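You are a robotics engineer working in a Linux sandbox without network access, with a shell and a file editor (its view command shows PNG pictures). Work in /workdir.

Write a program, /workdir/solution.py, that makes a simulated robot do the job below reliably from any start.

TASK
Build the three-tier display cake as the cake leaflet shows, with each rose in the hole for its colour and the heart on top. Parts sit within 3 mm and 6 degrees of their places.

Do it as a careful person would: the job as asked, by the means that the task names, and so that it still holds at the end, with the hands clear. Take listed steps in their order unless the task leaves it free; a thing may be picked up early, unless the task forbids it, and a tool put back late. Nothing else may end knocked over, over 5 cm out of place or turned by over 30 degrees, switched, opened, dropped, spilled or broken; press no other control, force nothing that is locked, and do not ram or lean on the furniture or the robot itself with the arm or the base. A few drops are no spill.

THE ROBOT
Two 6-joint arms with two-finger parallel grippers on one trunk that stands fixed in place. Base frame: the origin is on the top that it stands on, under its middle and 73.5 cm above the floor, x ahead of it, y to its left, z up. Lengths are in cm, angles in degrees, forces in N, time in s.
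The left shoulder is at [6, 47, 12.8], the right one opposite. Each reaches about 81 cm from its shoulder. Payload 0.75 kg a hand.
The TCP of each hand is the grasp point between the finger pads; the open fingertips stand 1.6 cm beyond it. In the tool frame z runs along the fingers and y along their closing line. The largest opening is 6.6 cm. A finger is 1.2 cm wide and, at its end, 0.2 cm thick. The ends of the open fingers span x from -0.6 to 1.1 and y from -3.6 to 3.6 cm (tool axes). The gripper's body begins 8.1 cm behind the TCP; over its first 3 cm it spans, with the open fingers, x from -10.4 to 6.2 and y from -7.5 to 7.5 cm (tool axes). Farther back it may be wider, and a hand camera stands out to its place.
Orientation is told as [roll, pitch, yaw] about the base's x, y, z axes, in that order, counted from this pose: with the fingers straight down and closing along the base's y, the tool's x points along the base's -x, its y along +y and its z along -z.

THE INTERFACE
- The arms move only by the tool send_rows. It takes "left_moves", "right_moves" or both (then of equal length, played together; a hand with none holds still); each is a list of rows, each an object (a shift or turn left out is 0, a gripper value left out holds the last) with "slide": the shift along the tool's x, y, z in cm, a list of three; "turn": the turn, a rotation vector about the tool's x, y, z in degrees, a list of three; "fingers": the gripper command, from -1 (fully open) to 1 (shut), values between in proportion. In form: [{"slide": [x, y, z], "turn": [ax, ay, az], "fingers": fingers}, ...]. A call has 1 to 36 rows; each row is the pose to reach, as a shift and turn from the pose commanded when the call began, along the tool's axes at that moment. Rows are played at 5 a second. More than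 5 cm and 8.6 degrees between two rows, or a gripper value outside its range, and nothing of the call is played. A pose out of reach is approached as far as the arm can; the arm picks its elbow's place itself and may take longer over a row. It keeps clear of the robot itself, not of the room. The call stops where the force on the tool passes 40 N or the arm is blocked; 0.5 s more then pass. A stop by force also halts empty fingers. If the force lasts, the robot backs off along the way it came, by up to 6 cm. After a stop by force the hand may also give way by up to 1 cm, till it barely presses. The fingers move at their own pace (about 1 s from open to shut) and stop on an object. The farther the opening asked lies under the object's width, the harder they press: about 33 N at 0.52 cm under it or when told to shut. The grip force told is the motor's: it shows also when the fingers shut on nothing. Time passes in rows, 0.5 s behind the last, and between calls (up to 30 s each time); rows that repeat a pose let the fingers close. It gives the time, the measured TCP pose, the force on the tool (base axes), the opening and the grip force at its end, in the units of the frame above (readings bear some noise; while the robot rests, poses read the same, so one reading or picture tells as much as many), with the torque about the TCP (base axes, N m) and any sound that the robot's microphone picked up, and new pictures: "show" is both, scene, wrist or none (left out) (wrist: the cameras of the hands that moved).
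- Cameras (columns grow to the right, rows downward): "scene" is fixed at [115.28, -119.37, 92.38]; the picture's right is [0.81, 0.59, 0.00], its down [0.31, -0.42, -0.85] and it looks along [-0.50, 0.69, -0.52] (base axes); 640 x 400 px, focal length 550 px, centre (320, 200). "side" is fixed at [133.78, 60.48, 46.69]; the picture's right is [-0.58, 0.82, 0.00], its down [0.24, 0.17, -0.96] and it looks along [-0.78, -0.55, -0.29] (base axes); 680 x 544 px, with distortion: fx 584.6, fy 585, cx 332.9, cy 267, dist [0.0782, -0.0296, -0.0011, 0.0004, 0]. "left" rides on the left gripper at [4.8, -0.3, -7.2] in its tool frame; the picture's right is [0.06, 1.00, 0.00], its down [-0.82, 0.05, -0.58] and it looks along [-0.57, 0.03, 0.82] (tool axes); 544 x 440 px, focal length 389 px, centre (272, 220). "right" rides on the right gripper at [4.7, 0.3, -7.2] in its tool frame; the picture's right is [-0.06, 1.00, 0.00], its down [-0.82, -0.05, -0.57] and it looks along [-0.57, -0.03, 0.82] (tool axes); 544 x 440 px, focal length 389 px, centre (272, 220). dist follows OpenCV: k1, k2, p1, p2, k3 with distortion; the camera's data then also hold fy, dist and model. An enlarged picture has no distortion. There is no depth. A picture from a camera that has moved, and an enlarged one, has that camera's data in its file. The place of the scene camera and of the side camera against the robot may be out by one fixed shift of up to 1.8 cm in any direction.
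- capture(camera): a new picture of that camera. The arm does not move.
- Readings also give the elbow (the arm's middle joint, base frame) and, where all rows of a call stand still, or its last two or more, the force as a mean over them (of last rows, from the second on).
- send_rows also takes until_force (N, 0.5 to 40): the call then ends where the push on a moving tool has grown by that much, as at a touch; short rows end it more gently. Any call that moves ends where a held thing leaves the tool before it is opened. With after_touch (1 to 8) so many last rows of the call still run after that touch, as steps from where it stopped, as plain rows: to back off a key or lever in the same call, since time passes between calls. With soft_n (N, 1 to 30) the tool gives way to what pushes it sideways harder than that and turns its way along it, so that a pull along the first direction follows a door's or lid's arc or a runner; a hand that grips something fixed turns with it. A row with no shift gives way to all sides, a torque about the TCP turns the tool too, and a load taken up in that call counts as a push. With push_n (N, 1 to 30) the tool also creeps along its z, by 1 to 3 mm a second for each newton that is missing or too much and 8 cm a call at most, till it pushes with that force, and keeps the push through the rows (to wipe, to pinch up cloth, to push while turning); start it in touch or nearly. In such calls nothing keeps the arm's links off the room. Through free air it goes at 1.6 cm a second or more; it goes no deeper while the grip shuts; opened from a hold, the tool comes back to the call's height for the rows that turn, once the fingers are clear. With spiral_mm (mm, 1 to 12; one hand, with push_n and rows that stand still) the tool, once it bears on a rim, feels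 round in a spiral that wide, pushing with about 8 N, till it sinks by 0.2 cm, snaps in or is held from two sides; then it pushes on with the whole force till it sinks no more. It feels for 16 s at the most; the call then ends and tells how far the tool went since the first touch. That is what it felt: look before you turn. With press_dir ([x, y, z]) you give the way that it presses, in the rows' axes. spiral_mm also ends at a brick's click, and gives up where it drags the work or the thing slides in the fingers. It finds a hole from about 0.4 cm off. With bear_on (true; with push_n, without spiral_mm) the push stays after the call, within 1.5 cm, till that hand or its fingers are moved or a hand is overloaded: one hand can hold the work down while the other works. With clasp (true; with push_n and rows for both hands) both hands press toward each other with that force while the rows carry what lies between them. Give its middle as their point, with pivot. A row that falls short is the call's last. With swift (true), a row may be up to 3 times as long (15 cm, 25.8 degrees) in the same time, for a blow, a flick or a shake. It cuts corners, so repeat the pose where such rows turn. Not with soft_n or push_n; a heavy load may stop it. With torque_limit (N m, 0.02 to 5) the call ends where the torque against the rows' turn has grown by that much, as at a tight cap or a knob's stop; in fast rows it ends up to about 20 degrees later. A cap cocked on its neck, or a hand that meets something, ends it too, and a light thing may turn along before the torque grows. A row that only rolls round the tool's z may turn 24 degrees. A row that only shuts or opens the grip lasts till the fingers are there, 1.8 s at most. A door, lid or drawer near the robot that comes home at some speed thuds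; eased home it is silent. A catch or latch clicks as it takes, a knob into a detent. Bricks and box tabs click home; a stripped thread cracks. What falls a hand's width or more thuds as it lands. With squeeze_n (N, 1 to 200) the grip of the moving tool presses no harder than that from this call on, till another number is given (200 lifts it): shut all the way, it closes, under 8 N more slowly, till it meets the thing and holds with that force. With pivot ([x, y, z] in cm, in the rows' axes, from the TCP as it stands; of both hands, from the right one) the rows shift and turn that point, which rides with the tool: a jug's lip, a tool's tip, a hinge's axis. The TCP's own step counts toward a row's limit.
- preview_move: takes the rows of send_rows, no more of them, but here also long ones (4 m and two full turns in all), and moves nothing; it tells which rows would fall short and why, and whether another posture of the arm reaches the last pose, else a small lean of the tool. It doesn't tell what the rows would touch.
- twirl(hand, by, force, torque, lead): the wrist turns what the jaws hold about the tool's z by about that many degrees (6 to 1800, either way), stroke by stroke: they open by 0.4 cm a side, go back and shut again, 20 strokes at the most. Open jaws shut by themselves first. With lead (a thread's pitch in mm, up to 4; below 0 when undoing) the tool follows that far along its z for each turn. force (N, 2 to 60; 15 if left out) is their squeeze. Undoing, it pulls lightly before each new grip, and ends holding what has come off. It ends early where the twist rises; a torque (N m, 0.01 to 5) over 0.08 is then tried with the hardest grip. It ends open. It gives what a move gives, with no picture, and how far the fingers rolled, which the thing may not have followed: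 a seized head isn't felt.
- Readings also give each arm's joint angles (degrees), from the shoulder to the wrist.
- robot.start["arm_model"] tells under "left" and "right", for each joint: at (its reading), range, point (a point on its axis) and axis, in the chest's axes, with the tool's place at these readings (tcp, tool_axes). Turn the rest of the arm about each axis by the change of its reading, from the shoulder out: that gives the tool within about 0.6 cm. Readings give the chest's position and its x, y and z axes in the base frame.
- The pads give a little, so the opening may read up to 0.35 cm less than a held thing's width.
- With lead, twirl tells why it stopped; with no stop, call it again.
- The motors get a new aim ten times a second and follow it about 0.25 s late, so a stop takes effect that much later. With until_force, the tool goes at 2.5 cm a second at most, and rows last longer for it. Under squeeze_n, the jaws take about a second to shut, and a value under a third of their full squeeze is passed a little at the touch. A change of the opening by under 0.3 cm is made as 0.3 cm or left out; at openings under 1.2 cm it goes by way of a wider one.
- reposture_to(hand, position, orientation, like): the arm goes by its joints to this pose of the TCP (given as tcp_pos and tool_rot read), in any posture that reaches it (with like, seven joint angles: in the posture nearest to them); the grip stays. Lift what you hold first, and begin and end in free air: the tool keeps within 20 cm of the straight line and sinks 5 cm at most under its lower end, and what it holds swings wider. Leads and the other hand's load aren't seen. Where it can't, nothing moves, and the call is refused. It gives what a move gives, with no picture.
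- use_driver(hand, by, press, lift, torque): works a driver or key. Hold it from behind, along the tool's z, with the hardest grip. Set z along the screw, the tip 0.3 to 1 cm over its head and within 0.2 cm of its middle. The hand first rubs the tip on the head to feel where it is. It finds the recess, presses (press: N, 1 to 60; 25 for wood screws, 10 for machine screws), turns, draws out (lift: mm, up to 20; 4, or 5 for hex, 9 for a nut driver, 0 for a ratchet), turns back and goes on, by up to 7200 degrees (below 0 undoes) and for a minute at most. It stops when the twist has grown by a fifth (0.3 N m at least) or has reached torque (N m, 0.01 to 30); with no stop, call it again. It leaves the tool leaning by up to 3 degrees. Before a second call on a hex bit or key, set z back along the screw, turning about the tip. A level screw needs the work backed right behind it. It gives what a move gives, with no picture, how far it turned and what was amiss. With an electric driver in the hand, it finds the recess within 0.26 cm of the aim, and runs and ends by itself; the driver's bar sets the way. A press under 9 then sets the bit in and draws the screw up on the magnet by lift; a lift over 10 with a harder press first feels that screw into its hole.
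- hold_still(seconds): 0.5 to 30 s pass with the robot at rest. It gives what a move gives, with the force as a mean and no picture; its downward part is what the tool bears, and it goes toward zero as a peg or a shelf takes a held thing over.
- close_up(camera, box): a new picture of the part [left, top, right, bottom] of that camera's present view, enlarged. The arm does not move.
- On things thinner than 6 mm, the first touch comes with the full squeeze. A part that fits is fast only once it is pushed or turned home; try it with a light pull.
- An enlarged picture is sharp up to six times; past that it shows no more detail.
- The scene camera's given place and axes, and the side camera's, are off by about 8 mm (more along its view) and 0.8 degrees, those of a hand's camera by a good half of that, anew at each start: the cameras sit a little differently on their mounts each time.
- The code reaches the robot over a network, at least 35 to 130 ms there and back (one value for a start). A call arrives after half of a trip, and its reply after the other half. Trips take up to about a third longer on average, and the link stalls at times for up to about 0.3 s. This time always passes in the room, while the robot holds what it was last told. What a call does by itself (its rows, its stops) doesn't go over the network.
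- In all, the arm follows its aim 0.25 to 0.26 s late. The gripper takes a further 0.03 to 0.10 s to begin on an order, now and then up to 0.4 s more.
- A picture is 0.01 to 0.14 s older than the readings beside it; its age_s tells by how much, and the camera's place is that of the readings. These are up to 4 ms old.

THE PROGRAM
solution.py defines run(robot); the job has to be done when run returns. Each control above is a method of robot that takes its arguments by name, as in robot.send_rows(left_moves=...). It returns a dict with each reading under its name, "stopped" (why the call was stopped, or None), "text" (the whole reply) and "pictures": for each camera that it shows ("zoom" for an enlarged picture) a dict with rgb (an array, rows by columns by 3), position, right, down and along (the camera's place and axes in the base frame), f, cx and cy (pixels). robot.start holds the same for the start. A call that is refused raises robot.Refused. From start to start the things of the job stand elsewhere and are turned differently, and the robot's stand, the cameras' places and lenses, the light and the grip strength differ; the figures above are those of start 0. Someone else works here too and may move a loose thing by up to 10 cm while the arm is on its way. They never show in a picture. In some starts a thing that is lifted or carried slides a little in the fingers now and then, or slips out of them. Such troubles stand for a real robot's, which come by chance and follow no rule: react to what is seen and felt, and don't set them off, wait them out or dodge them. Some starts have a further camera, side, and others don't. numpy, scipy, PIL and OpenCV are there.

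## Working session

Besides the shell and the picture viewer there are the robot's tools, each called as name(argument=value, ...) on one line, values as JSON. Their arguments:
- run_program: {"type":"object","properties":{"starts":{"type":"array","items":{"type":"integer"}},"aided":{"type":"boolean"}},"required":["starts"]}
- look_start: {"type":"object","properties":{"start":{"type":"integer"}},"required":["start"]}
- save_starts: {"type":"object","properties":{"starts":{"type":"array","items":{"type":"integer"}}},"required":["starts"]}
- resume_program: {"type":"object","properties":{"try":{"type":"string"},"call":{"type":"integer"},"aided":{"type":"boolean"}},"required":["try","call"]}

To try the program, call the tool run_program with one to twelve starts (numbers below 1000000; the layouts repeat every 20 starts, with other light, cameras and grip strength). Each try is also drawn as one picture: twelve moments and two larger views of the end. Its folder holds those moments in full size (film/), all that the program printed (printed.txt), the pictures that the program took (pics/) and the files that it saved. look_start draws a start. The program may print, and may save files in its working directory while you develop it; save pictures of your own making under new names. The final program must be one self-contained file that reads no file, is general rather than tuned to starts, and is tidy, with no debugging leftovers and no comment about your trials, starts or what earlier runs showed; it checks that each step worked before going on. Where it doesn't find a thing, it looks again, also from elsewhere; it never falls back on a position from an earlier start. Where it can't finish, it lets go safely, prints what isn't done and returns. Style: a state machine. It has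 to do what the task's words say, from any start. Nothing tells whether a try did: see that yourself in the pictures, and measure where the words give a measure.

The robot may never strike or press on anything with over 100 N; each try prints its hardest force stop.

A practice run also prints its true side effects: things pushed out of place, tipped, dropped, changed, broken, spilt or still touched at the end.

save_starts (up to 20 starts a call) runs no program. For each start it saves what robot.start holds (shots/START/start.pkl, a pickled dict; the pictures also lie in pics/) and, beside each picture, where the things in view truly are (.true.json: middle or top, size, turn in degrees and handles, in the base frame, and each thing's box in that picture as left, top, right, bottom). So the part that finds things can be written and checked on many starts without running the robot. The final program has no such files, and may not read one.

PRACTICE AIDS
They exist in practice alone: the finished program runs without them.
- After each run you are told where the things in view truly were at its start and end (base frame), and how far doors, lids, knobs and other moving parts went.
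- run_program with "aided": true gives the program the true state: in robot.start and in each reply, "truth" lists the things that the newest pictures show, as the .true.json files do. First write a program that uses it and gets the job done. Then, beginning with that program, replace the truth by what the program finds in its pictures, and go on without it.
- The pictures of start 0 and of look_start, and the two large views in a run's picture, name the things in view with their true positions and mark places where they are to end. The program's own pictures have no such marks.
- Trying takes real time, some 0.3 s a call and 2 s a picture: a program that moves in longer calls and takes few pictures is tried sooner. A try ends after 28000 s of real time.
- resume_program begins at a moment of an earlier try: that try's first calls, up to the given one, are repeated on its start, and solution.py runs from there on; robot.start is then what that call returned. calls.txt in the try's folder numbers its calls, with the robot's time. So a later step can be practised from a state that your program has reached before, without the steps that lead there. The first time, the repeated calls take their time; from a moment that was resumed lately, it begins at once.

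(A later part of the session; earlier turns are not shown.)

```bash
cd /workdir && cat src/00_head.py src/10_shapes.py; grep -v '^ *[0-9(\[-]' src/20_kit.py | cut -c1-200 | head -150
```

```text
"""Builds the three-tier display cake as its leaflet shows.

Lengths are in cm and angles in degrees, unless a name says otherwise.  A pose is a 4 x 4 matrix.
"""
import base64
import collections
import dataclasses
import functools
import itertools
import zlib

import cv2
import numpy as np
from numpy.lib.stride_tricks import sliding_window_view
from scipy.optimize import linear_sum_assignment
from scipy.spatial import ConvexHull
from scipy.spatial.distance import cdist
from scipy.spatial.transform import Rotation

cv2.setNumThreads(1)
UP = np.array([0.0, 0.0, 1.0])
RANDOM = np.random.default_rng(0)


# ---------------------------------------------------------------------------------------------- poses

def unit(v):
    v = np.asarray(v, float)
    return v / np.maximum(np.linalg.norm(v, axis=-1, keepdims=True), 1e-12)


def length(v):
    return np.linalg.norm(v, axis=-1)


def angle_between(a, b):
    return np.degrees(np.arccos(np.clip(np.sum(unit(a) * unit(b), -1), -1, 1)))


def wrap(angle, period=360.0):
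    return (angle + period / 2) % period - period / 2


def bearing(v):
    v = np.asarray(v)
    return np.degrees(np.arctan2(v[..., 1], v[..., 0]))


def heading(angle):
    a = np.radians(angle)
    return np.stack([np.cos(a), np.sin(a), 0 * a], -1)


def spin(axis, angle):
    """Rotation matrices about the x, y or z axis (0, 1, 2)."""
    a = np.radians(angle)
    i, j = (axis + 1) % 3, (axis + 2) % 3
    m = np.zeros(np.shape(a) + (3, 3))
    m[..., axis, axis] = 1
    m[..., i, i] = m[..., j, j] = np.cos(a)
    m[..., j, i] = np.sin(a)
    m[..., i, j] = -np.sin(a)
    return m


def turn(rotvec):
    return Rotation.from_rotvec(rotvec, degrees=True).as_matrix()


def turn_of(rot):
    return Rotation.from_matrix(rot).as_rotvec(degrees=True)


def turn_onto(a, b):
    """The shortest rotation that takes direction a to direction b."""
    axis = np.cross(unit(a), unit(b))
    if length(axis) < 1e-9:
        axis = np.cross(a, [0.6, 0.8, 0.1])
    return turn(unit(axis) * angle_between(a, b))


def pose(position=(0, 0, 0), rot=np.eye(3)):
    position, rot = np.asarray(position, float), np.asarray(rot, float)
    m = np.zeros(np.broadcast_shapes(position.shape[:-1], rot.shape[:-2]) + (4, 4))
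    m[..., :3, :3], m[..., :3, 3], m[..., 3, 3] = rot, position, 1
    return m


def inverse(m):
    rot = np.swapaxes(m[..., :3, :3], -1, -2)
    return pose(-np.einsum("...ij,...j->...i", rot, m[..., :3, 3]), rot)


def apply(m, points):
    """Points (n, 3) or one point, moved by one pose or by each of several."""
    points = np.asarray(points, float)
    if points.ndim == 1:
        return m[..., :3, :3] @ points + m[..., :3, 3]
    return points @ np.swapaxes(m[..., :3, :3], -1, -2) + m[..., None, :3, 3]


def nudged(m, step, about=None):
    """The pose shifted by step[:3] and turned by step[3:] about a point (base axes)."""
    about = m[:3, 3] if about is None else about
    rot = turn(step[3:])
    return pose(about + step[:3] + rot @ (m[:3, 3] - about), rot @ m[:3, :3])


def gap(a, b, about=None):
    """The step that nudged() needs to take pose a to pose b."""
    about = a[:3, 3] if about is None else about
    move = b @ inverse(a)
    return np.r_[apply(move, about) - about, turn_of(move[:3, :3])]


def raised(m, shift):
    m = np.array(m)
    m[..., :3, 3] += shift
    return m


def spread(shift, angle):
    """The covariance of a step, from the deviations of its shift and its turn (one number or three for each)."""
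    return np.diag(np.r_[np.broadcast_to(shift, 3), np.broadcast_to(angle, 3)] ** 2.0)


def lever(arm):
    """Changes a step about one point into the same step about the point that lies `arm` away."""
    m = np.eye(6)
    m[:3, 3:] = np.radians(np.cross(np.eye(3), arm)).T
    return m


def steps_between(a, b):
    """The steps from each of some poses to each of others, about their own origins."""
    return np.hstack([b[:, :3, 3] - a[:, :3, 3], turn_of(b[:, :3, :3] @ np.swapaxes(a[:, :3, :3], 1, 2))])

# ---------------------------------------------------------------------------------------------- shapes

(OTHER, MAT, RACK, BORE, ICING, TRIM, PLATE, FOOT, KNOB, SOCKET, RED_RING, PINK_RING, YELLOW_RING,
 PILLAR, SPIGOT, CAP, RED, PINK, YELLOW, STEM, HEART, PIN, FINGER, LEAFLET) = range(24)
LABEL_COUNT = 24
NOTHING = -1
LABEL_BLUR = np.array([{RED: 0.07, PINK: 0.07, YELLOW: 0.07, STEM: 0.035, TRIM: 0.05, LEAFLET: 0.1}.get(label, 0.02)
                       for label in range(LABEL_COUNT)])  # how far the true edges may lie from the shapes' edges
CRISP_LABELS = [PILLAR, SPIGOT, CAP, FOOT, KNOB, PIN]  # their edges lie in a picture just where the shapes have them
ROSES = ("red", "pink", "yellow")
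SMALL_PARTS = {"pillar": 6, "red": 3, "pink": 3, "yellow": 3, "heart": 1}


class Shape:
    """A rigid thing made of turned profiles and convex blocks whose surfaces carry labels.

    A profile is (x, y, [(z, radius, label of the band up to the next point), ...]); a block is
    (corners, label).  For clearance the thing counts as its blocks and its drums (x, y, z0, z1, radius).
    """

    def __init__(self, profiles=(), blocks=(), drums=()):
        bands, rims, corners = [], [], []
        for x, y, points in profiles:
            rims += [(x, y, z, r) for z, r, _ in points if r > 0]
            for (z0, r0, label), (z1, r1, _) in zip(points, points[1:]):
                bands.append((x, y, z0, r0, z1 if abs(z1 - z0) > 1e-3 else z0 + 1e-3, r1, label))
        self.bands, self.rims = np.array(bands).reshape(-1, 7), np.array(rims).reshape(-1, 4)
        self.drums = np.array(drums, float).reshape(-1, 5)
        self.blocks, edges = [], []
        for points, label in blocks:
            points = np.array(points, float)
            hull = ConvexHull(points)
            self.blocks.append((np.unique(hull.equations.round(7), axis=0), label))
            corners.append(points)
            for face, neighbours in enumerate(hull.neighbors):
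                for k, other in enumerate(neighbours):
                    if other > face and hull.equations[face, :3] @ hull.equations[other, :3] < 0.999:
                        edges.append(points[np.delete(hull.simplices[face], k)])
        self.edges = np.array(edges).reshape(-1, 2, 3)
        circle = heading(np.arange(0, 360, 30))
        corners += [np.array([x, y, z]) + r * circle for x, y, z, r in self.rims]
        self.corners = np.vstack(corners)
        self.middle = (self.corners.min(0) + self.corners.max(0)) / 2
        self.half = np.ptp(self.corners, axis=0) / 2
        self.radius = length(self.corners - self.middle).max()
        self.labels = sorted({int(b) for b in self.bands[:, 6]} | {label for _, label in self.blocks})

    def cast(self, origin, rays):
        """How far each ray goes till it meets the shape, and the label that it meets."""
        far, label = np.full(len(rays), np.inf), np.full(len(rays), NOTHING)
        if len(self.bands):
            x, y, z0, r0, z1, r1, names = self.bands.T
            slope = (r1 - r0) / (z1 - z0)
            ox, oy, r = origin[0] - x, origin[1] - y, r0 + slope * (origin[2] - z0)
            dx, dy, dz = rays.T[:, :, None]
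            a = dx * dx + dy * dy - (slope * dz) ** 2
            b = ox * dx + oy * dy - r * slope * dz
            with np.errstate(invalid="ignore", divide="ignore"):
                root = np.sqrt(b * b - a * (ox * ox + oy * oy - r * r))
                for t in ((-b - root) / a, (-b + root) / a):
                    z = origin[2] + t * dz
                    t = np.where((t > 0) & ((z - z0) * (z - z1) <= 0), t, np.inf)
                    first, nearest = t.argmin(1), t.min(1)
                    label = np.where(nearest < far, names[first].astype(int), label)
                    far = np.minimum(far, nearest)
        for planes, name in self.blocks:
            rate = rays @ planes[:, :3].T
            t = -(planes[:, :3] @ origin + planes[:, 3]) / np.where(rate == 0, 1e-12, rate)
            enter = np.where(rate < 0, t, -np.inf).max(1)
            hit = (enter > 0) & (enter < np.where(rate >= 0, t, np.inf).min(1)) & (enter < far)
            far, label = np.where(hit, enter, far), np.where(hit, name, label)
        return far, label

    def curves(self, eye, spacing):
        """Points and tangents on all the curves that can be an outline as seen from the eye."""
        points, tangents = [], []
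        for x, y, z, r in self.rims:
            count = int(np.clip(2 * np.pi * r / spacing, 10, 72))
            out = heading((np.arange(count) + 0.37) * 360 / count)
            points.append(np.array([x, y, z]) + r * out)
            tangents.append(out[:, [1, 0, 2]] * [-1, 1, 0])
        lines = list(self.edges)
        for x, y, z0, r0, z1, r1, _ in self.bands:
            to_eye = eye - (x, y, z0)
            cosine = (r0 + (r1 - r0) / (z1 - z0) * to_eye[2]) / max(length(to_eye[:2]), 1e-9)
            if abs(cosine) < 1 and abs(z1 - z0) > 0.01:
                for out in heading(bearing(to_eye) + np.degrees(np.arccos(cosine)) * np.array([1, -1])):
                    lines.append((np.array([x, y, z0]) + r0 * out, np.array([x, y, z1]) + r1 * out))
        for a, b in lines:
            count = int(np.clip(length(b - a) / spacing, 1, 60))
            points.append(a + (b - a) * ((np.arange(count) + 0.5) / count)[:, None])
            tangents.append(np.tile(unit(b - a), (count, 1)))
        return np.vstack(points), np.vstack(tangents)

    def distance(self, points, within):
        """The distance of points from the shape, below 0 inside it.  Beyond `within` it is only a lower bound."""
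        result = length(np.maximum(np.abs(points - self.middle) - self.half, 0))
        near = result < within
        points = points[near]
        nearest = np.full(len(points), np.inf)
        for x, y, z0, z1, r in self.drums:
            out = np.hypot(points[:, 0] - x, points[:, 1] - y) - r
            above = np.abs(points[:, 2] - (z0 + z1) / 2) - (z1 - z0) / 2
            beyond = np.hypot(np.maximum(out, 0), np.maximum(above, 0))
            nearest = np.minimum(nearest, beyond + np.minimum(np.maximum(out, above), 0))
        for planes, _ in self.blocks:
            nearest = np.minimum(nearest, (planes[:, :3] @ points.T + planes[:, 3:]).max(0))
        result[near] = nearest
        return result


def box(xs, ys, zs):
    return list(itertools.product(xs, ys, zs))


def disc(x, y, z, radius, label):
    return x, y, [(z + 0.004, radius, label), (z + 0.004, 0, None)]


def three(radius, first):
    """Three places round a circle."""
    return radius * heading(first + np.array([0, 120, 240]))


class Thing:
    """Something at a pose, which may ride on a bearer.

    `offset` is its pose in the bearer's axes, and `doubt` the covariance of a step (as in nudged) about its middle.
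    """

    def __init__(self, at, doubt=None, bearer=None):
        self.bearer, self.doubt = bearer, doubt
        self.at = at

    @property
    def at(self):
        return self.bearer.at @ self.offset if self.bearer else self.offset

    @at.setter
    def at(self, at):
        self.offset = inverse(self.bearer.at) @ at if self.bearer else at

    @property
    def middle(self):
        return self.at[:3, 3]

    def ride_on(self, bearer):
        at, self.bearer = self.at, bearer
        self.at = at

    def chain(self):
        """The thing itself and all that bears it."""
        return [self] + (self.bearer.chain() if self.bearer else [])


class Body(Thing):
    """A thing with the shape of its kind.  `seat` is its place in the cake, once it is there."""

    def __init__(self, kind, at, doubt=None, bearer=None):
        super().__init__(at, doubt, bearer)
        self.kind, self.shape = kind, SHAPES[kind]
        self.radius, self.labels = self.shape.radius, self.shape.labels
        self.seat, self.failures = None, collections.Counter()

    @property
    def middle(self):
        return apply(self.at, self.shape.middle)

    @property
    def axis(self):
        return self.at[:3, 2]

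    def is_held(self):
        return bool(self.bearer and not self.seat)

    def leave_seat(self):
        self.seat = None
        self.ride_on(None)

    def cast(self, origin, rays):
        far, label = np.full(len(rays), np.inf), np.full(len(rays), NOTHING)
        to_middle = self.middle - origin
        near = to_middle @ to_middle - (rays @ to_middle) ** 2 < (1.05 * self.shape.radius) ** 2
        if near.any():
            at = self.at
            far[near], label[near] = self.shape.cast((origin - at[:3, 3]) @ at[:3, :3], rays[near] @ at[:3, :3])
        return far, label

    def distance(self, points, within=np.inf):
        at = self.at
        return self.shape.distance((points - at[:3, 3]) @ at[:3, :3], within)


class Cloud:
    """Balls (x, y, z, radius) that cover an arm.  Like a body, it can hide things and be in the way."""

    kind, labels = "arm", [FINGER]

    def __init__(self, balls):
        self.centres, self.radii = balls[:, :3], balls[:, 3]
        self.middle = (self.centres.min(0) + self.centres.max(0)) / 2
        self.radius = (length(self.centres - self.middle) + self.radii).max()

    def cast(self, origin, rays):
        far = np.full(len(rays), np.inf)
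        for centre, radius in zip(self.centres - origin, self.radii):
            along = rays @ centre
            inside = radius ** 2 - centre @ centre + along ** 2
            hit = (inside > 0) & (along > radius)
            far[hit] = np.minimum(far[hit], along[hit] - np.sqrt(inside[hit]))
        return far, np.where(np.isfinite(far), FINGER, NOTHING)

    def distance(self, points, within=np.inf):
        flat = points.reshape(-1, 3)
        return (cdist(flat, self.centres) - self.radii).min(1).reshape(points.shape[:-1])


def cast_all(bodies, origin, rays):
    """For each ray the distance, the label and the index of the first body that it meets."""
    far, label, index = np.full(len(rays), np.inf), np.full(len(rays), NOTHING), np.full(len(rays), -1)
    for i, body in enumerate(bodies):
        t, name = body.cast(origin, rays)
        hit = t < far
        far[hit], label[hit], index[hit] = t[hit], name[hit], i
    return far, label, index


# ---------------------------------------------------------------------------------------------- the kit
# Every part has its origin at its lowest point as it stands in the cake, and its z axis upward.

BOARD_TOP = 1.2
RACKS = [  # x, y, half width, half length, top, radius of the bores, their offsets along y
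MAT_X, MAT_Y = (-9.94, 20.72), (-37.2, 37.2)
TIER_TOP = {"bottom": 5.8, "middle": 5.1, "top": 4.5}
KNOB_TOP = {"middle": 7.3, "top": 6.7}
HOLES = {  # the holes in a tier for each kind of part
    "bottom": {"pillar": three(4.6, 180), "red": three(7.6, 180), "pink": three(7.6, 0)},
    "middle": {"pillar": three(2.9, 180), "yellow": three(4.4, 0)},
    "top": {}}
RINGS = {"pillar": (0.8, SOCKET), "red": (0.78, RED_RING), "pink": (0.78, PINK_RING), "yellow": (0.78, YELLOW_RING)}


def board_shape():
    rim = np.array([-0.7, 0.7])
    blocks = [(box(MAT_X + rim, MAT_Y + rim, (0, BOARD_TOP - 0.01)), OTHER),
    bores = []
    for x, y, wide, long, top, radius, offsets in RACKS:
        blocks.append((box((x - wide, x + wide), (y - long, y + long), (BOARD_TOP, top)), RACK))
        bores += [disc(x, y + offset, top, radius, BORE) for offset in offsets]
    return Shape(bores, blocks)


def leaflet_shape():
    sheet = [(x + d, y, z) for x, z in ((0, 0), (-13.54, 27.01)) for d in (0, -0.3) for y in (-21, 21)]
    return Shape(blocks=[(sheet, LEAFLET), (box((-19.16, 0), (-21, 21), (0, 0.1)), LEAFLET)])


def tier_shape(name, icing, plate, plate_top, ribbon_top, below=None):
    top, under = TIER_TOP[name], 0.8 if below else 0
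    profiles = [(0, 0, [
    drums = [(0, 0, under, plate_top + 0.3, plate), (0, 0, plate_top, top, icing)]
    for kind, holes in HOLES[name].items():
        profiles += [disc(x, y, top, *RINGS[kind]) for x, y, _ in holes]
    if below:
        knob = KNOB_TOP[name]
        profiles += [(0, 0, [(top, 0.87, KNOB), (knob, 0.87, KNOB), (knob, 0, None)]), disc(0, 0, knob, 0.32, BORE)]
        profiles += [(x, y, [(0, 0, FOOT), (0, 0.88, FOOT), (under, 0.95, None)]) for x, y, _ in HOLES[below]["pillar"]]
        drums += [(0, 0, top, knob, 0.87)] + [(x, y, 0, under, 0.95) for x, y, _ in HOLES[below]["pillar"]]
    return Shape(profiles, drums=drums)


def pillar_shape():
    return Shape([(0, 0, [
        drums=[(0, 0, 0, 6.5, 0.55), (0, 0, 1.8, 5.75, 0.97)])


def rose_shape(colour):
    return Shape([(0, 0, [


def heart_shape():
    lobe = (1.1, 4.98, 0) + 1.14 * heading(np.arange(-25, 151, 25))
    half = [(-0.1, 2.47), (0.1, 2.47), (1.53, 3.73), *lobe[:, :2]]
    pin = [(0, 0, PIN), (0, 0.12, PIN), (0.4, 0.28, PIN), (1.76, 0.28, PIN), (1.76, 0.71, PIN), (2.06, 0.71, PIN),
    halves = [([(x, side * y, z) for y, z in half for x in (-0.31, 0.31)], HEART) for side in (1, -1)]
    return Shape([(0, 0, pin)], halves, [(0, 0, 0, 1.8, 0.3), (0, 0, 1.8, 2.7, 0.7)])


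def finger_shape(side):
    """A finger in the tool's axes, as it stands when the gripper is shut."""
    wedge = box((-0, 0.99), (0, side * 0.16), (1.6,)) + box((-2.23, 2.21), (side * 0.61, side * 2.9), (-4.55,))
    section = (1.76, -4.91, 0) + 1.05 * heading(np.array([-100, -60, -20, 10, 35, 60, 100, 180]))
    return Shape(blocks=[(wedge, FINGER), ([(x, side * y, z) for x, z, _ in section for y in (0.5, 4)], FINGER)])


SHAPES = {
    "board": board_shape(), "leaflet": leaflet_shape(), "pillar": pillar_shape(), "heart": heart_shape(),
    "bottom": tier_shape("bottom", 9.2, 10.55, 0.82, 2.17),
    "middle": tier_shape("middle", 5.8, 6.37, 1, 2.46, below="bottom"),
    "top": tier_shape("top", 3.6, 4.17, 1, 2.47, below="middle"),
    "red": rose_shape(RED), "pink": rose_shape(PINK), "yellow": rose_shape(YELLOW),
    "finger+": finger_shape(1), "finger-": finger_shape(-1),
    "clutter": Shape(blocks=[(box((22, 74), (-52, 52), (0, 9)), OTHER)])}  # where things not yet found may lie
```

```bash
cd /workdir && cat src/20_kit.py | sed -n 1,95p | grep -n -A8 'def pillar_shape\|def rose_shape\|^RACKS' ; cat src/25_net.py src/30_views.py src/40_search.py
```

```text
6:RACKS = [  # x, y, half width, half length, top, radius of the bores, their offsets along y
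7-    (-6.5, -27.5, 1.5, 7.8, 3.2, 0.61, (-6, 0, 6)),
8-    (-0.5, -27.5, 1.5, 7.8, 3.2, 0.61, (-6, 0, 6)),
9-    (6, -27.5, 1.2, 7.8, 3, 0.37, (-6, 0, 6)),
10-    (12.5, -27.5, 1.2, 7.8, 3, 0.37, (-6, 0, 6)),
11-    (7.5, 27.5, 1.2, 7.8, 3, 0.37, (-6, 0, 6)),
12-    (14, 27.5, 1.4, 1.4, 3.2, 0.37, (0,))]
13-MAT_X, MAT_Y = (-9.94, 20.72), (-37.2, 37.2)
14-TIER_TOP = {"bottom": 5.8, "middle": 5.1, "top": 4.5}
--
57:def pillar_shape():
58-    return Shape([(0, 0, [
59-        (0, 0, SPIGOT), (0, 0.42, SPIGOT), (0.32, 0.56, SPIGOT), (1.8, 0.56, PILLAR), (1.8, 0.99, PILLAR),
60-        (2.06, 0.99, PILLAR), (2.43, 0.76, PILLAR), (5.26, 0.7, PILLAR), (5.47, 0.99, PILLAR), (5.8, 0.99, PILLAR),
61-        (5.8, 0.56, CAP), (6.11, 0.56, CAP), (6.5, 0.31, CAP), (6.5, 0, None)])],
62-        drums=[(0, 0, 0, 6.5, 0.55), (0, 0, 1.8, 5.75, 0.97)])
63-
64-
65:def rose_shape(colour):
66-    return Shape([(0, 0, [
67-        (0, 0, STEM), (0, 0.06, STEM), (0.46, 0.28, STEM), (1.67, 0.28, STEM), (1.67, 0.63, STEM),
68-        (1.96, 1.04, colour), (2.35, 1.25, colour), (3.05, 1.34, colour), (3.43, 0.95, colour), (3.69, 0.4, colour),
69-        (3.69, 0, None)])], drums=[(0, 0, 0, 1.7, 0.3), (0, 0, 1.65, 3.7, 0.75), (0, 0, 2.0, 3.35, 1.3)])
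70-
71-
72-def heart_shape():
73-    lobe = (1.1, 4.98, 0) + 1.14 * heading(np.arange(-25, 151, 25))

# ---------------------------------------------------------------------------------------------- labelling pixels

class Labeller:
    """A small U-Net that tells how likely each 2 x 2 pixels of a picture show each label."""

    def __init__(self, packed):
        data = zlib.decompress(base64.b85decode("".join(packed.split())))
        self.layers, start = [], 0
        while start < len(data):
            rows, columns = map(int, np.frombuffer(data, "<u2", 2, start))
            scale, bias = np.frombuffer(data, "<f4", 2 * columns, start + 4).reshape(2, -1)
            start += 4 + 8 * columns
            self.layers.append((np.frombuffer(data, np.int8, rows * columns, start).reshape(rows, -1) * scale, bias))
            start += rows * columns

    def scores(self, rgb):
        layers = iter(self.layers)

        def convolve(x, stride=1):
            weights, bias = next(layers)
            if len(weights) > x.shape[2]:
                windows = sliding_window_view(np.pad(x, ((1, 1), (1, 1), (0, 0))), (3, 3), (0, 1))
                x = windows[::stride, ::stride].transpose(0, 1, 3, 4, 2)
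            return (x.reshape(-1, len(weights)) @ weights + bias).reshape(*x.shape[:2], -1)

        height, width = rgb.shape[0] // 2, rgb.shape[1] // 2
        x = ((rgb.astype(np.float32) - 128) / 64).reshape(height, 2, width, 2, 3).swapaxes(1, 2)
        levels = [np.maximum(convolve(x.reshape(height, width, 12)), 0)]
        for _ in range(4):
            x = np.maximum(convolve(levels[-1], 2), 0)
            levels.append(np.maximum(x + convolve(x), 0))
        x = levels.pop()
        while levels:
            x = np.maximum(cv2.resize(convolve(x), None, fx=2, fy=2) + levels.pop(), 0)
            x = np.maximum(x + convolve(x), 0)
        return convolve(x)

    def chances(self, rgb):
        height, width = rgb.shape[:2]
        padded = np.pad(rgb, ((0, -height % 32), (0, -width % 32), (0, 0)), "edge")
        scores = (self.scores(padded) + self.scores(padded[:, ::-1])[:, ::-1])[:height // 2, :width // 2] / 2
        odds = np.exp(scores - scores.max(2, keepdims=True))
        return odds / odds.sum(2, keepdims=True)

# ---------------------------------------------------------------------------------------------- pictures

def camera_pose(picture):
    axes = np.column_stack([picture["right"], picture["down"], picture["along"]])
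    return pose(picture["position"], Rotation.from_matrix(axes).as_matrix())


class View(Thing):
    """A labelled picture at the pose of its camera (axes: right, down, along), with the robot's parts in its way."""

    def __init__(self, picture, bearer=None, offset=np.eye(4)):
        super().__init__(bearer.at @ offset if bearer else camera_pose(picture), spread(1.5, 1), bearer)
        self.f, self.centre = picture["f"], np.array([picture["cx"], picture["cy"]]) - 0.5
        self.rgb = np.asarray(picture["rgb"])
        self.size = np.array(self.rgb.shape[1::-1])
        self.riders, self.obstacles, self.arm, self.is_sure = [], [], None, True

    def chances(self):
        return LABELLER.chances(self.rgb)

    def tones(self):
        """The brightness and two colour differences, smoothed a little."""
        mix = np.array([[0.27, 0.27, 0.27], [1.4, 0, -1.4], [0.8, -1.6, 0.8]], np.float32)
        return cv2.GaussianBlur(self.rgb @ mix.T, (0, 0), 0.8)

    @property
    def eye(self):
        return self.at[:3, 3]

    def local(self, points):
        at = self.at
        return (points - at[:3, 3]) @ at[:3, :3]

    def project(self, points):
        p = self.local(points)
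        return p[..., :2] / np.maximum(p[..., 2:], 1e-3) * self.f + self.centre

    def rays(self, pixels):
        flat = (np.asarray(pixels, float) - self.centre) / self.f
        return unit(np.concatenate([flat, np.ones(flat.shape[:-1] + (1,))], -1)) @ self.at[:3, :3].T

    def shows(self, points, border=0):
        pixels = self.project(points)
        inside = ((pixels >= border) & (pixels <= self.size - 1 - border)).all(-1)
        return inside & (self.local(points)[..., 2] > 1)

    def may_show(self, body):
        p = self.local(body.middle)
        slopes = np.vstack([-self.centre, self.size - self.centre]) / self.f
        beyond = (p[:2] - slopes * p[2]) * [[-1], [1]] / np.hypot(1, slopes)
        return max(beyond.max(), -p[2]) < body.radius

    def chances_at(self, pixels):
        """The chances of the labels at a table of pixels; outside the picture they are all 0."""
        return cv2.remap(self.chances, (pixels.astype(np.float32) - 0.5) / 2, None, cv2.INTER_LINEAR)

    def chances_in_sight(self, points, bodies):
        """The chances of the labels at points; they are all 0 where the bodies or the robot hide a point."""
        pixels = self.project(points)
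        far = cast_all([body for body in bodies if self.may_show(body)] + self.screens(), self.eye, self.rays(pixels))[0]
        return self.chances_at(pixels[None])[0] * (self.shows(points) & (far > length(points - self.eye) - 0.1))[:, None]

    def detail(self, thing):
        """How far the view is fine enough to judge a thing by, from 0 to 1."""
        return self.is_sure * np.clip(self.f / length(thing.middle - self.eye) / 8 - 1, 0, 1)

    def screens(self):
        """The parts of the robot that may hide things."""
        return [Body(kind, self.at @ at) for kind, at in self.riders] + self.obstacles


class Outline:
    """Points on a body where the label changes in a view, with the normals in the picture."""

    def __init__(self, body, view, others=(), spacing=5.0):
        eye = apply(inverse(body.at), view.eye)
        away = max(length(eye - body.shape.middle), 0.6 * body.shape.radius)
        own, tangents = body.shape.curves(eye, spacing * away / view.f)
        seen = view.shows(apply(body.at, own), 3)
        own, tangents = own[seen], tangents[seen]
        points = apply(body.at, own)
        pixels = view.project(points)
        normals = unit(view.project(apply(body.at, own + 1e-3 * tangents)) - pixels)[:, ::-1] * [1, -1]
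        sides = body.cast(view.eye, view.rays(np.vstack([pixels - 0.25 * normals, pixels + 0.25 * normals])))[1]
        sides = np.where(sides == OTHER, NOTHING, sides).reshape(2, -1)
        normals[sides[0] < sides[1]] *= -1
        keep = sides[0] != sides[1]
        if keep.any():
            count, away = keep.sum(), length(points[keep] - view.eye)
            near = np.vstack([pixels[keep] - 2 * normals[keep], pixels[keep] + 2 * normals[keep]])
            far = cast_all([other for other in others if other is not body], view.eye, view.rays(near))[0]
            keep[keep] = far.reshape(2, count).min(0) > away - 0.15 - 0.005 * away
        self.body, self.view = body, view
        self.own, self.normals = own[keep], normals[keep]
        self.inner, self.outer = sides.max(0)[keep], sides.min(0)[keep]
        self.found, self.strength = pixels[keep], np.zeros(len(self.own))

    def contrast(self):
        """For each point what the labels count: 1 if they belong inside of the edge, -1 if outside."""
        labels = np.arange(LABEL_COUNT)
        inside, outside = labels == self.inner[:, None], labels == self.outer[:, None]
        rim = self.outer == NOTHING
        if self.body.kind in SMALL_PARTS:
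            inside[rim] = np.isin(labels, self.body.shape.labels)
        outside[rim] = ~inside[rim] & ((labels != FINGER) | (self.body.kind in SMALL_PARTS))
        return inside.astype(np.float32) - outside

    def seek(self, reach):
        """Looks along each normal for the place where the inner label gives way to the outer one."""
        step = 1 if reach < 9 else 2
        offsets = np.arange(-reach - 3 * step, reach + 3.1 * step, step)
        pixels = self.view.project(apply(self.body.at, self.own))
        chances = self.view.chances_at(pixels[:, None] + offsets[:, None] * self.normals[:, None])
        profile = (chances @ self.contrast()[:, :, None])[..., 0]
        runs = sliding_window_view(profile, 6, 1)
        strength = np.minimum(runs[..., :3].max(2), -runs[..., 3:].min(2)) * (runs[..., 2] > 0) * (runs[..., 3] <= 0)
        best = np.arange(len(pixels)), (strength * np.exp(-(offsets[2:-3] / reach) ** 2)).argmax(1)
        before, after = runs[best][:, 2:4].T
        offset = offsets[2:-3][best[1]] + step * np.clip(before / np.maximum(before - after, 1e-6), 0, 1)
        self.found, self.strength = pixels + offset[:, None] * self.normals, np.maximum(strength[best], 0)
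        if reach < 6 and (crisp := np.flatnonzero(np.isin(self.inner, CRISP_LABELS))).size:
            self.sharpen(crisp, pixels[crisp], reach)
        return self

    def sharpen(self, some, pixels, reach):
        """Prefers for some of the points an edge in the picture itself, where the labels allow of one."""
        offsets, normals = np.arange(-reach - 1.5, reach + 1.6, 0.5), self.normals[some, None]
        line = (pixels[:, None] + offsets[:, None] * normals).astype(np.float32)
        along = (normals[..., ::-1] * [1, -1]).astype(np.float32)
        tones = np.mean([cv2.remap(self.view.tones, line + side * along, None, cv2.INTER_LINEAR, None, cv2.BORDER_REPLICATE)
                         for side in (-1, 0, 1)], 0)
        slope = length(tones[:, 3:-1] - tones[:, 1:-3])
        before, peak, after = slope[:, :-2], slope[:, 1:-1], slope[:, 2:]
        chances, contrast = self.view.chances_at(line), self.contrast()[some, :, None]
        allowed = np.minimum(4 * (chances[:, :-6] @ (contrast > 0)) * (chances[:, 6:] @ (contrast < 0)), 1)[..., 0]
        strength = allowed * np.clip((peak - 1.5) / 5, 0, 1) * (peak > before) * (peak >= after)
        best = np.arange(len(some)), (strength * peak ** 0.3 * np.exp(-(offsets[3:-3] / reach) ** 2)).argmax(1)
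        offset = offsets[3:-3][best[1]] + 0.25 * (after - before)[best] / np.maximum((2 * peak - before - after)[best], 1e-6)
        better = strength[best] > 0.5 * self.strength[some]
        self.found[some[better]] = (pixels + offset[:, None] * normals[:, 0])[better]
        self.strength[some] = np.maximum(strength[best], 0.5 * self.strength[some])

    def misfit(self):
        """The points, how far each lies from its edge (px), how that changes as it moves, and how much is usual."""
        points = apply(self.body.at, self.own)
        view = self.view
        p = view.local(points)
        error = ((view.project(points) - self.found) * self.normals).sum(1)
        sideways = (self.normals * p[:, :2]).sum(1) / p[:, 2]
        rate = np.column_stack([self.normals, -sideways]) * (view.f / p[:, 2:]) @ view.at[:3, :3].T
        return points, error, rate, np.hypot(0.6, LABEL_BLUR[self.inner] * view.f / p[:, 2])

    def matched(self):
        """For each point how surely it lies on its edge."""
        _, error, _, usual = self.misfit()
        return self.strength * np.exp(-(error / usual) ** 2 / 8)


def step_rates(points, rate, about):
    """How the misfit changes with a step (as in nudged) of the points about a centre."""
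    return np.hstack([rate, np.radians(np.cross(points - about, rate))])


def outlines_of(views, bodies, others, spacing=6.0):
    result = []
    for view in views:
        shown = [body for body in others if view.may_show(body)] + view.screens()
        result += [Outline(body, view, shown, spacing) for body in bodies if view.may_show(body)]
    return [outline for outline in result if len(outline.own)]


def adjust(views, bodies, free, reaches, others=None, start=None):
    """Moves the free things till the bodies' outlines lie on the edges of the labels, and lessens their doubt.

    Their present poses and doubts are the prior; `start` may give other poses to begin from.  It returns the outlines.
    """
    slots = {item: np.arange(6 * i, 6 * i + 6) for i, item in enumerate(free)}
    priors = [(Thing(item.at, bearer=item.bearer), np.linalg.inv(item.doubt)) for item in free]
    for item, at in zip(free, start or ()):
        item.at = at
    for reach in reaches:
        outlines = [outline.seek(reach) for outline in outlines_of(views, bodies, bodies if others is None else others)]
        for share in (0.5, 0.3, 0.2):
            matrix, slope = np.zeros((6 * len(free),) * 2), np.zeros(6 * len(free))
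            for outline in outlines:
                seen, seeing = outline.body.chain(), outline.view.chain()
                movers = [(item, 1) for item in seen if item in slots and item not in seeing]
                movers += [(item, -1) for item in seeing if item in slots and item not in seen]
                if movers:
                    points, error, rate, usual = outline.misfit()
                    scale = np.maximum(usual, share * reach / 2)
                    weight = outline.strength / (scale * (1 + (error / scale) ** 2 / 6)) ** 2
                    weight /= 1 + outline.strength.sum() / (10 + 8 * outline.body.radius)
                    rates = np.hstack([sign * step_rates(points, rate, item.middle) for item, sign in movers])
                    slot = np.concatenate([slots[item] for item, _ in movers])
                    matrix[np.ix_(slot, slot)] += rates.T @ (rates * weight[:, None])
                    slope[slot] += rates.T @ (weight * error)
            for item, (prior, firmness) in zip(free, priors):
                matrix[np.ix_(slots[item], slots[item])] += firmness
                slope[slots[item]] -= firmness @ gap(item.at, prior.at, item.middle)
            doubt = np.linalg.inv(matrix)
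            for item, step in zip(free, (-doubt @ slope).reshape(-1, 6)):
                item.at = nudged(item.at, step, item.middle)
    for item in free:
        item.doubt = doubt[np.ix_(slots[item], slots[item])]
    return outlines


def agreement(outlines):
    """The share of the outlines' points that lie on their edges."""
    return sum(outline.matched().sum() for outline in outlines) / (sum(len(outline.own) for outline in outlines) + 5)


def rough_camera(view, bodies):
    """The pose of the camera, within its doubt, at which the bodies best cover their labels."""
    random = np.random.default_rng(0)
    rays = view.rays(random.uniform(-20, view.size + 20, (8000, 2)))
    far, label, _ = cast_all([body for body in bodies if view.may_show(body)], view.eye, rays)
    far = np.minimum(far, view.eye[2] / np.maximum(-rays[:, 2], 0.05))
    label = np.maximum(label, OTHER)
    odds = np.bincount(label)[label] ** -0.7
    chosen = random.choice(len(rays), 700, replace=False, p=odds / odds.sum())
    points, label = view.eye + rays[chosen] * far[chosen, None], label[chosen]
    telling = view.chances.sum(2) - view.chances[..., FINGER]
    root, draws = np.linalg.cholesky(view.doubt), random.normal(0, 1.2, (500, 6))
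    for size in (0.7, 0.5, 0.35, 0.25, 0.15, 0.1, 0):
        steps = draws @ root.T
        seen = apply(inverse(pose(view.eye + steps[:, :3], turn(steps[:, 3:]) @ view.at[:3, :3])), points)
        cells = ((seen[..., :2] / np.maximum(seen[..., 2:], 0.1) * view.f + view.centre + 0.5) // 2).astype(int)
        column, row = np.moveaxis(np.clip(cells, 0, view.size // 2 - 1), -1, 0)
        inside = (column == cells[..., 0]) & (row == cells[..., 1])
        fit = (inside * (view.chances[row, column, label] - 0.8 * telling[row, column])).mean(1)
        best = draws[np.argsort(0.0015 * (draws ** 2).sum(1) - fit)[:15]]
        draws = np.vstack([best, np.tile(best, (12, 1)) + random.normal(0, size, (180, 6))])
    return nudged(view.at, root @ draws[0])

# ---------------------------------------------------------------------------------------------- finding things

def evenly_round(count):
    """Directions spread evenly over the sphere."""
    z = 1 - (2 * np.arange(count) + 1) / count
    return heading(137.5 * np.arange(count)) * np.sqrt(1 - z * z)[:, None] + z[:, None] * UP


SIGHT_LINES = evenly_round(120)
INNER_PROBES, OUTER_PROBES = 30, 14
SEARCH_AREA = np.array([(12, -65, 0.2), (82, 65, 32)])


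@functools.cache
def probes_of(kind):
    """For each line of sight some points on the shape with their labels, then some points just beside it."""
    shape, random, size = SHAPES[kind], np.random.default_rng(0), 56
    across = np.linspace(-1.25, 1.25, size) * shape.radius
    grid = np.stack([*np.meshgrid(across, across), np.zeros((size, size))], -1).reshape(-1, 3)
    points, labels = [], []
    for sight in SIGHT_LINES:
        eye, plane = shape.middle + 60 * sight, shape.middle + grid @ turn_onto(UP, sight).T
        rays = unit(plane - eye)
        far, label = shape.cast(eye, rays)
        hits = np.flatnonzero(label >= 0)
        odds = np.bincount(label[hits])[label[hits]] ** -0.6
        inner = random.choice(hits, INNER_PROBES, replace=False, p=odds / odds.sum())
        beside = cv2.distanceTransform((label < 0).reshape(size, size).astype(np.uint8), cv2.DIST_L2, 3).ravel()
        outer = random.choice(np.flatnonzero((beside > 1.5) & (beside < 4)), OUTER_PROBES, replace=False)
        points.append(np.vstack([eye + rays[inner] * far[inner, None], plane[outer]]))
        labels.append(label[inner])
    return np.array(points, np.float32), np.array(labels)


class Evidence:
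    """What a view shows beyond the bodies that are known."""

    def __init__(self, view, bodies):
        self.view, self.shape = view, view.chances.shape[:2]
        self.rays = view.rays(np.indices(self.shape)[::-1].reshape(2, -1).T * 2 + 0.5)
        self.far, self.loose = np.full(len(self.rays), np.inf), view.chances.reshape(-1, LABEL_COUNT).copy()
        for body in view.screens() + list(bodies):
            self.explain(body)

    def explain(self, body):
        if self.view.may_show(body):
            far = body.cast(self.view.eye, self.rays)[0]
            self.far = np.minimum(self.far, far)
            covered = cv2.dilate(np.isfinite(far).reshape(self.shape).astype(np.uint8), np.ones((5, 5)))
            self.loose[np.ix_(np.flatnonzero(covered), body.labels)] = 0

    def choose(self, kind):
        """Prepares what each pixel says for and against a thing of this kind."""
        labels = np.arange(LABEL_COUNT)
        own = np.isin(labels, SHAPES[kind].labels)
        self.support = self.loose @ own.astype(np.float32)
        chances = self.view.chances.reshape(-1, LABEL_COUNT)
        self.against = chances @ (~own & ((labels < PILLAR) | (labels == LEAFLET))).astype(np.float32)
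        self.against += 0.3 * chances @ (~own & (labels >= PILLAR) & (labels < FINGER)).astype(np.float32)

    def cells(self, points):
        """The cells that show points, and whether the points can be seen there."""
        column, row = np.moveaxis((self.view.project(points) + 0.5) // 2, -1, 0)
        inside = (column >= 0) & (column < self.shape[1]) & (row >= 0) & (row < self.shape[0])
        cells = np.where(inside, row * self.shape[1] + column, 0).astype(int)
        return cells, inside & (length(points - self.view.eye) < self.far[cells] + 0.3)

    def votes(self, points):
        cells, seen = self.cells(points)
        return seen * (self.support[cells] - self.against[cells])

    def scores(self, kind, poses):
        """How well a thing at each of the poses fits the view (up to 1), and the share of it that is in sight."""
        points, labels = probes_of(kind)
        sight = ((apply(inverse(poses), self.view.eye) - SHAPES[kind].middle) @ SIGHT_LINES.T).argmax(1)
        cells, seen = self.cells(apply(poses, points[sight]))
        inner, outer, n = cells[:, :INNER_PROBES], cells[:, INNER_PROBES:], INNER_PROBES
        fit = (self.support[inner] + self.loose[inner, labels[sight]]) / 2 - self.against[inner]
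        telling = np.minimum(self.support[inner] + self.against[inner], 1)
        excess = (seen[:, n:] * self.support[outer]).mean(1)
        return (seen[:, :n] * fit).mean(1) - 0.5 * excess, (seen[:, :n] * telling).mean(1)


class Search:
    """Looks through views for things that the known bodies don't explain."""

    def __init__(self, views, bodies):
        self.views, self.bodies = views, list(bodies)
        self.evidence = [Evidence(view, bodies) for view in views]
        self.random = np.random.default_rng(len(bodies))

    def scores(self, kind, poses):
        return np.sum([evidence.scores(kind, poses) for evidence in self.evidence], 0)

    def seeds(self, kind, area):
        """A few points on which the views agree that they belong to such a thing."""
        points = [np.zeros((0, 3))]
        for evidence in self.evidence:
            cells = np.flatnonzero(evidence.support > 0.6)
            rays = evidence.rays[self.random.choice(cells, min(len(cells), 150), replace=False)]
            along = evidence.view.eye + rays[:, None] * np.arange(5, 220, 0.5)[:, None]
            points.append(along[((along > area[0]) & (along < area[1])).all(2)])
        points = np.vstack(points)
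        votes = sum(evidence.votes(points) for evidence in self.evidence) - 0.01 * points[:, 2]
        for _ in range(4):
            if len(points) and votes.max() > 0.5:
                seed = points[votes.argmax()]
                votes[length(points - seed) < 0.7 * SHAPES[kind].radius] = 0
                yield seed

    def best_pose(self, kind, seed):
        """The pose through a point that fits best, by a random search that narrows."""
        random, shape, count = self.random, SHAPES[kind], 900
        tilts = np.choose(random.integers(4, size=count), [0, 90, *np.degrees(np.arccos(random.uniform(-1, 1, (2, count))))])
        tilts = tilts if kind in SMALL_PARTS else np.abs(random.normal(0, 7, count))
        rot = spin(2, random.uniform(0, 360, count)) @ spin(1, tilts) @ spin(2, random.uniform(0, 360, count))
        anchors = random.choice(probes_of(kind)[0][:, :INNER_PROBES].reshape(-1, 3), count)
        poses = pose(seed, rot) @ pose(-anchors)
        for size in (1, 0.8, 0.6, 0.45, 0.3, 0.2, 0.12, 0):
            score = self.scores(kind, poses)[0] - np.maximum(-0.2 - apply(poses, shape.corners[::5])[..., 2].min(1), 0)
            best = poses[np.argsort(-score)[:20]]
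            steps = random.normal(0, size * np.r_[[0.13 * shape.radius] * 3, [14 if kind in SMALL_PARTS else 4] * 2, 20], (240, 6))
            moves = pose(shape.middle + steps[:, :3], turn(steps[:, 3:])) @ pose(-shape.middle)
            poses = np.vstack([best, np.tile(best, (12, 1, 1)) @ moves])
        return poses[0]

    def refine(self, kind, at):
        """The body near a pose, fitted to the edges.  A tier is tried at several turns."""
        trials = []
        for angle in (0,) if kind in SMALL_PARTS else range(0, 120, 20):
            body = Body(kind, at @ pose(rot=spin(2, angle)), spread(1.5, 25))
            outlines = adjust(self.views, [body], [body], (14, 9, 6, 4), self.bodies)
            trials.append((agreement(outlines), len(trials), body))
        return max(trials)[2]

    def likely_poses(self, kind, area):
        """The two likeliest poses of a further thing of a kind."""
        for evidence in self.evidence:
            evidence.choose(kind)
        poses = [self.best_pose(kind, seed) for seed in self.seeds(kind, area)]
        return sorted(poses, key=lambda at: -self.scores(kind, at[None])[0, 0])[:2]

    def find(self, kind):
        """The likeliest further thing of a kind, or None."""
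        for at in self.likely_poses(kind, SEARCH_AREA):
            body = self.refine(kind, at)
            score, sight = self.scores(kind, body.at[None])[:, 0]
            if score > max(0.9, 0.4 * sight):
                self.bodies.append(body)
                for evidence in self.evidence:
                    evidence.explain(body)
                return body
        return None
```

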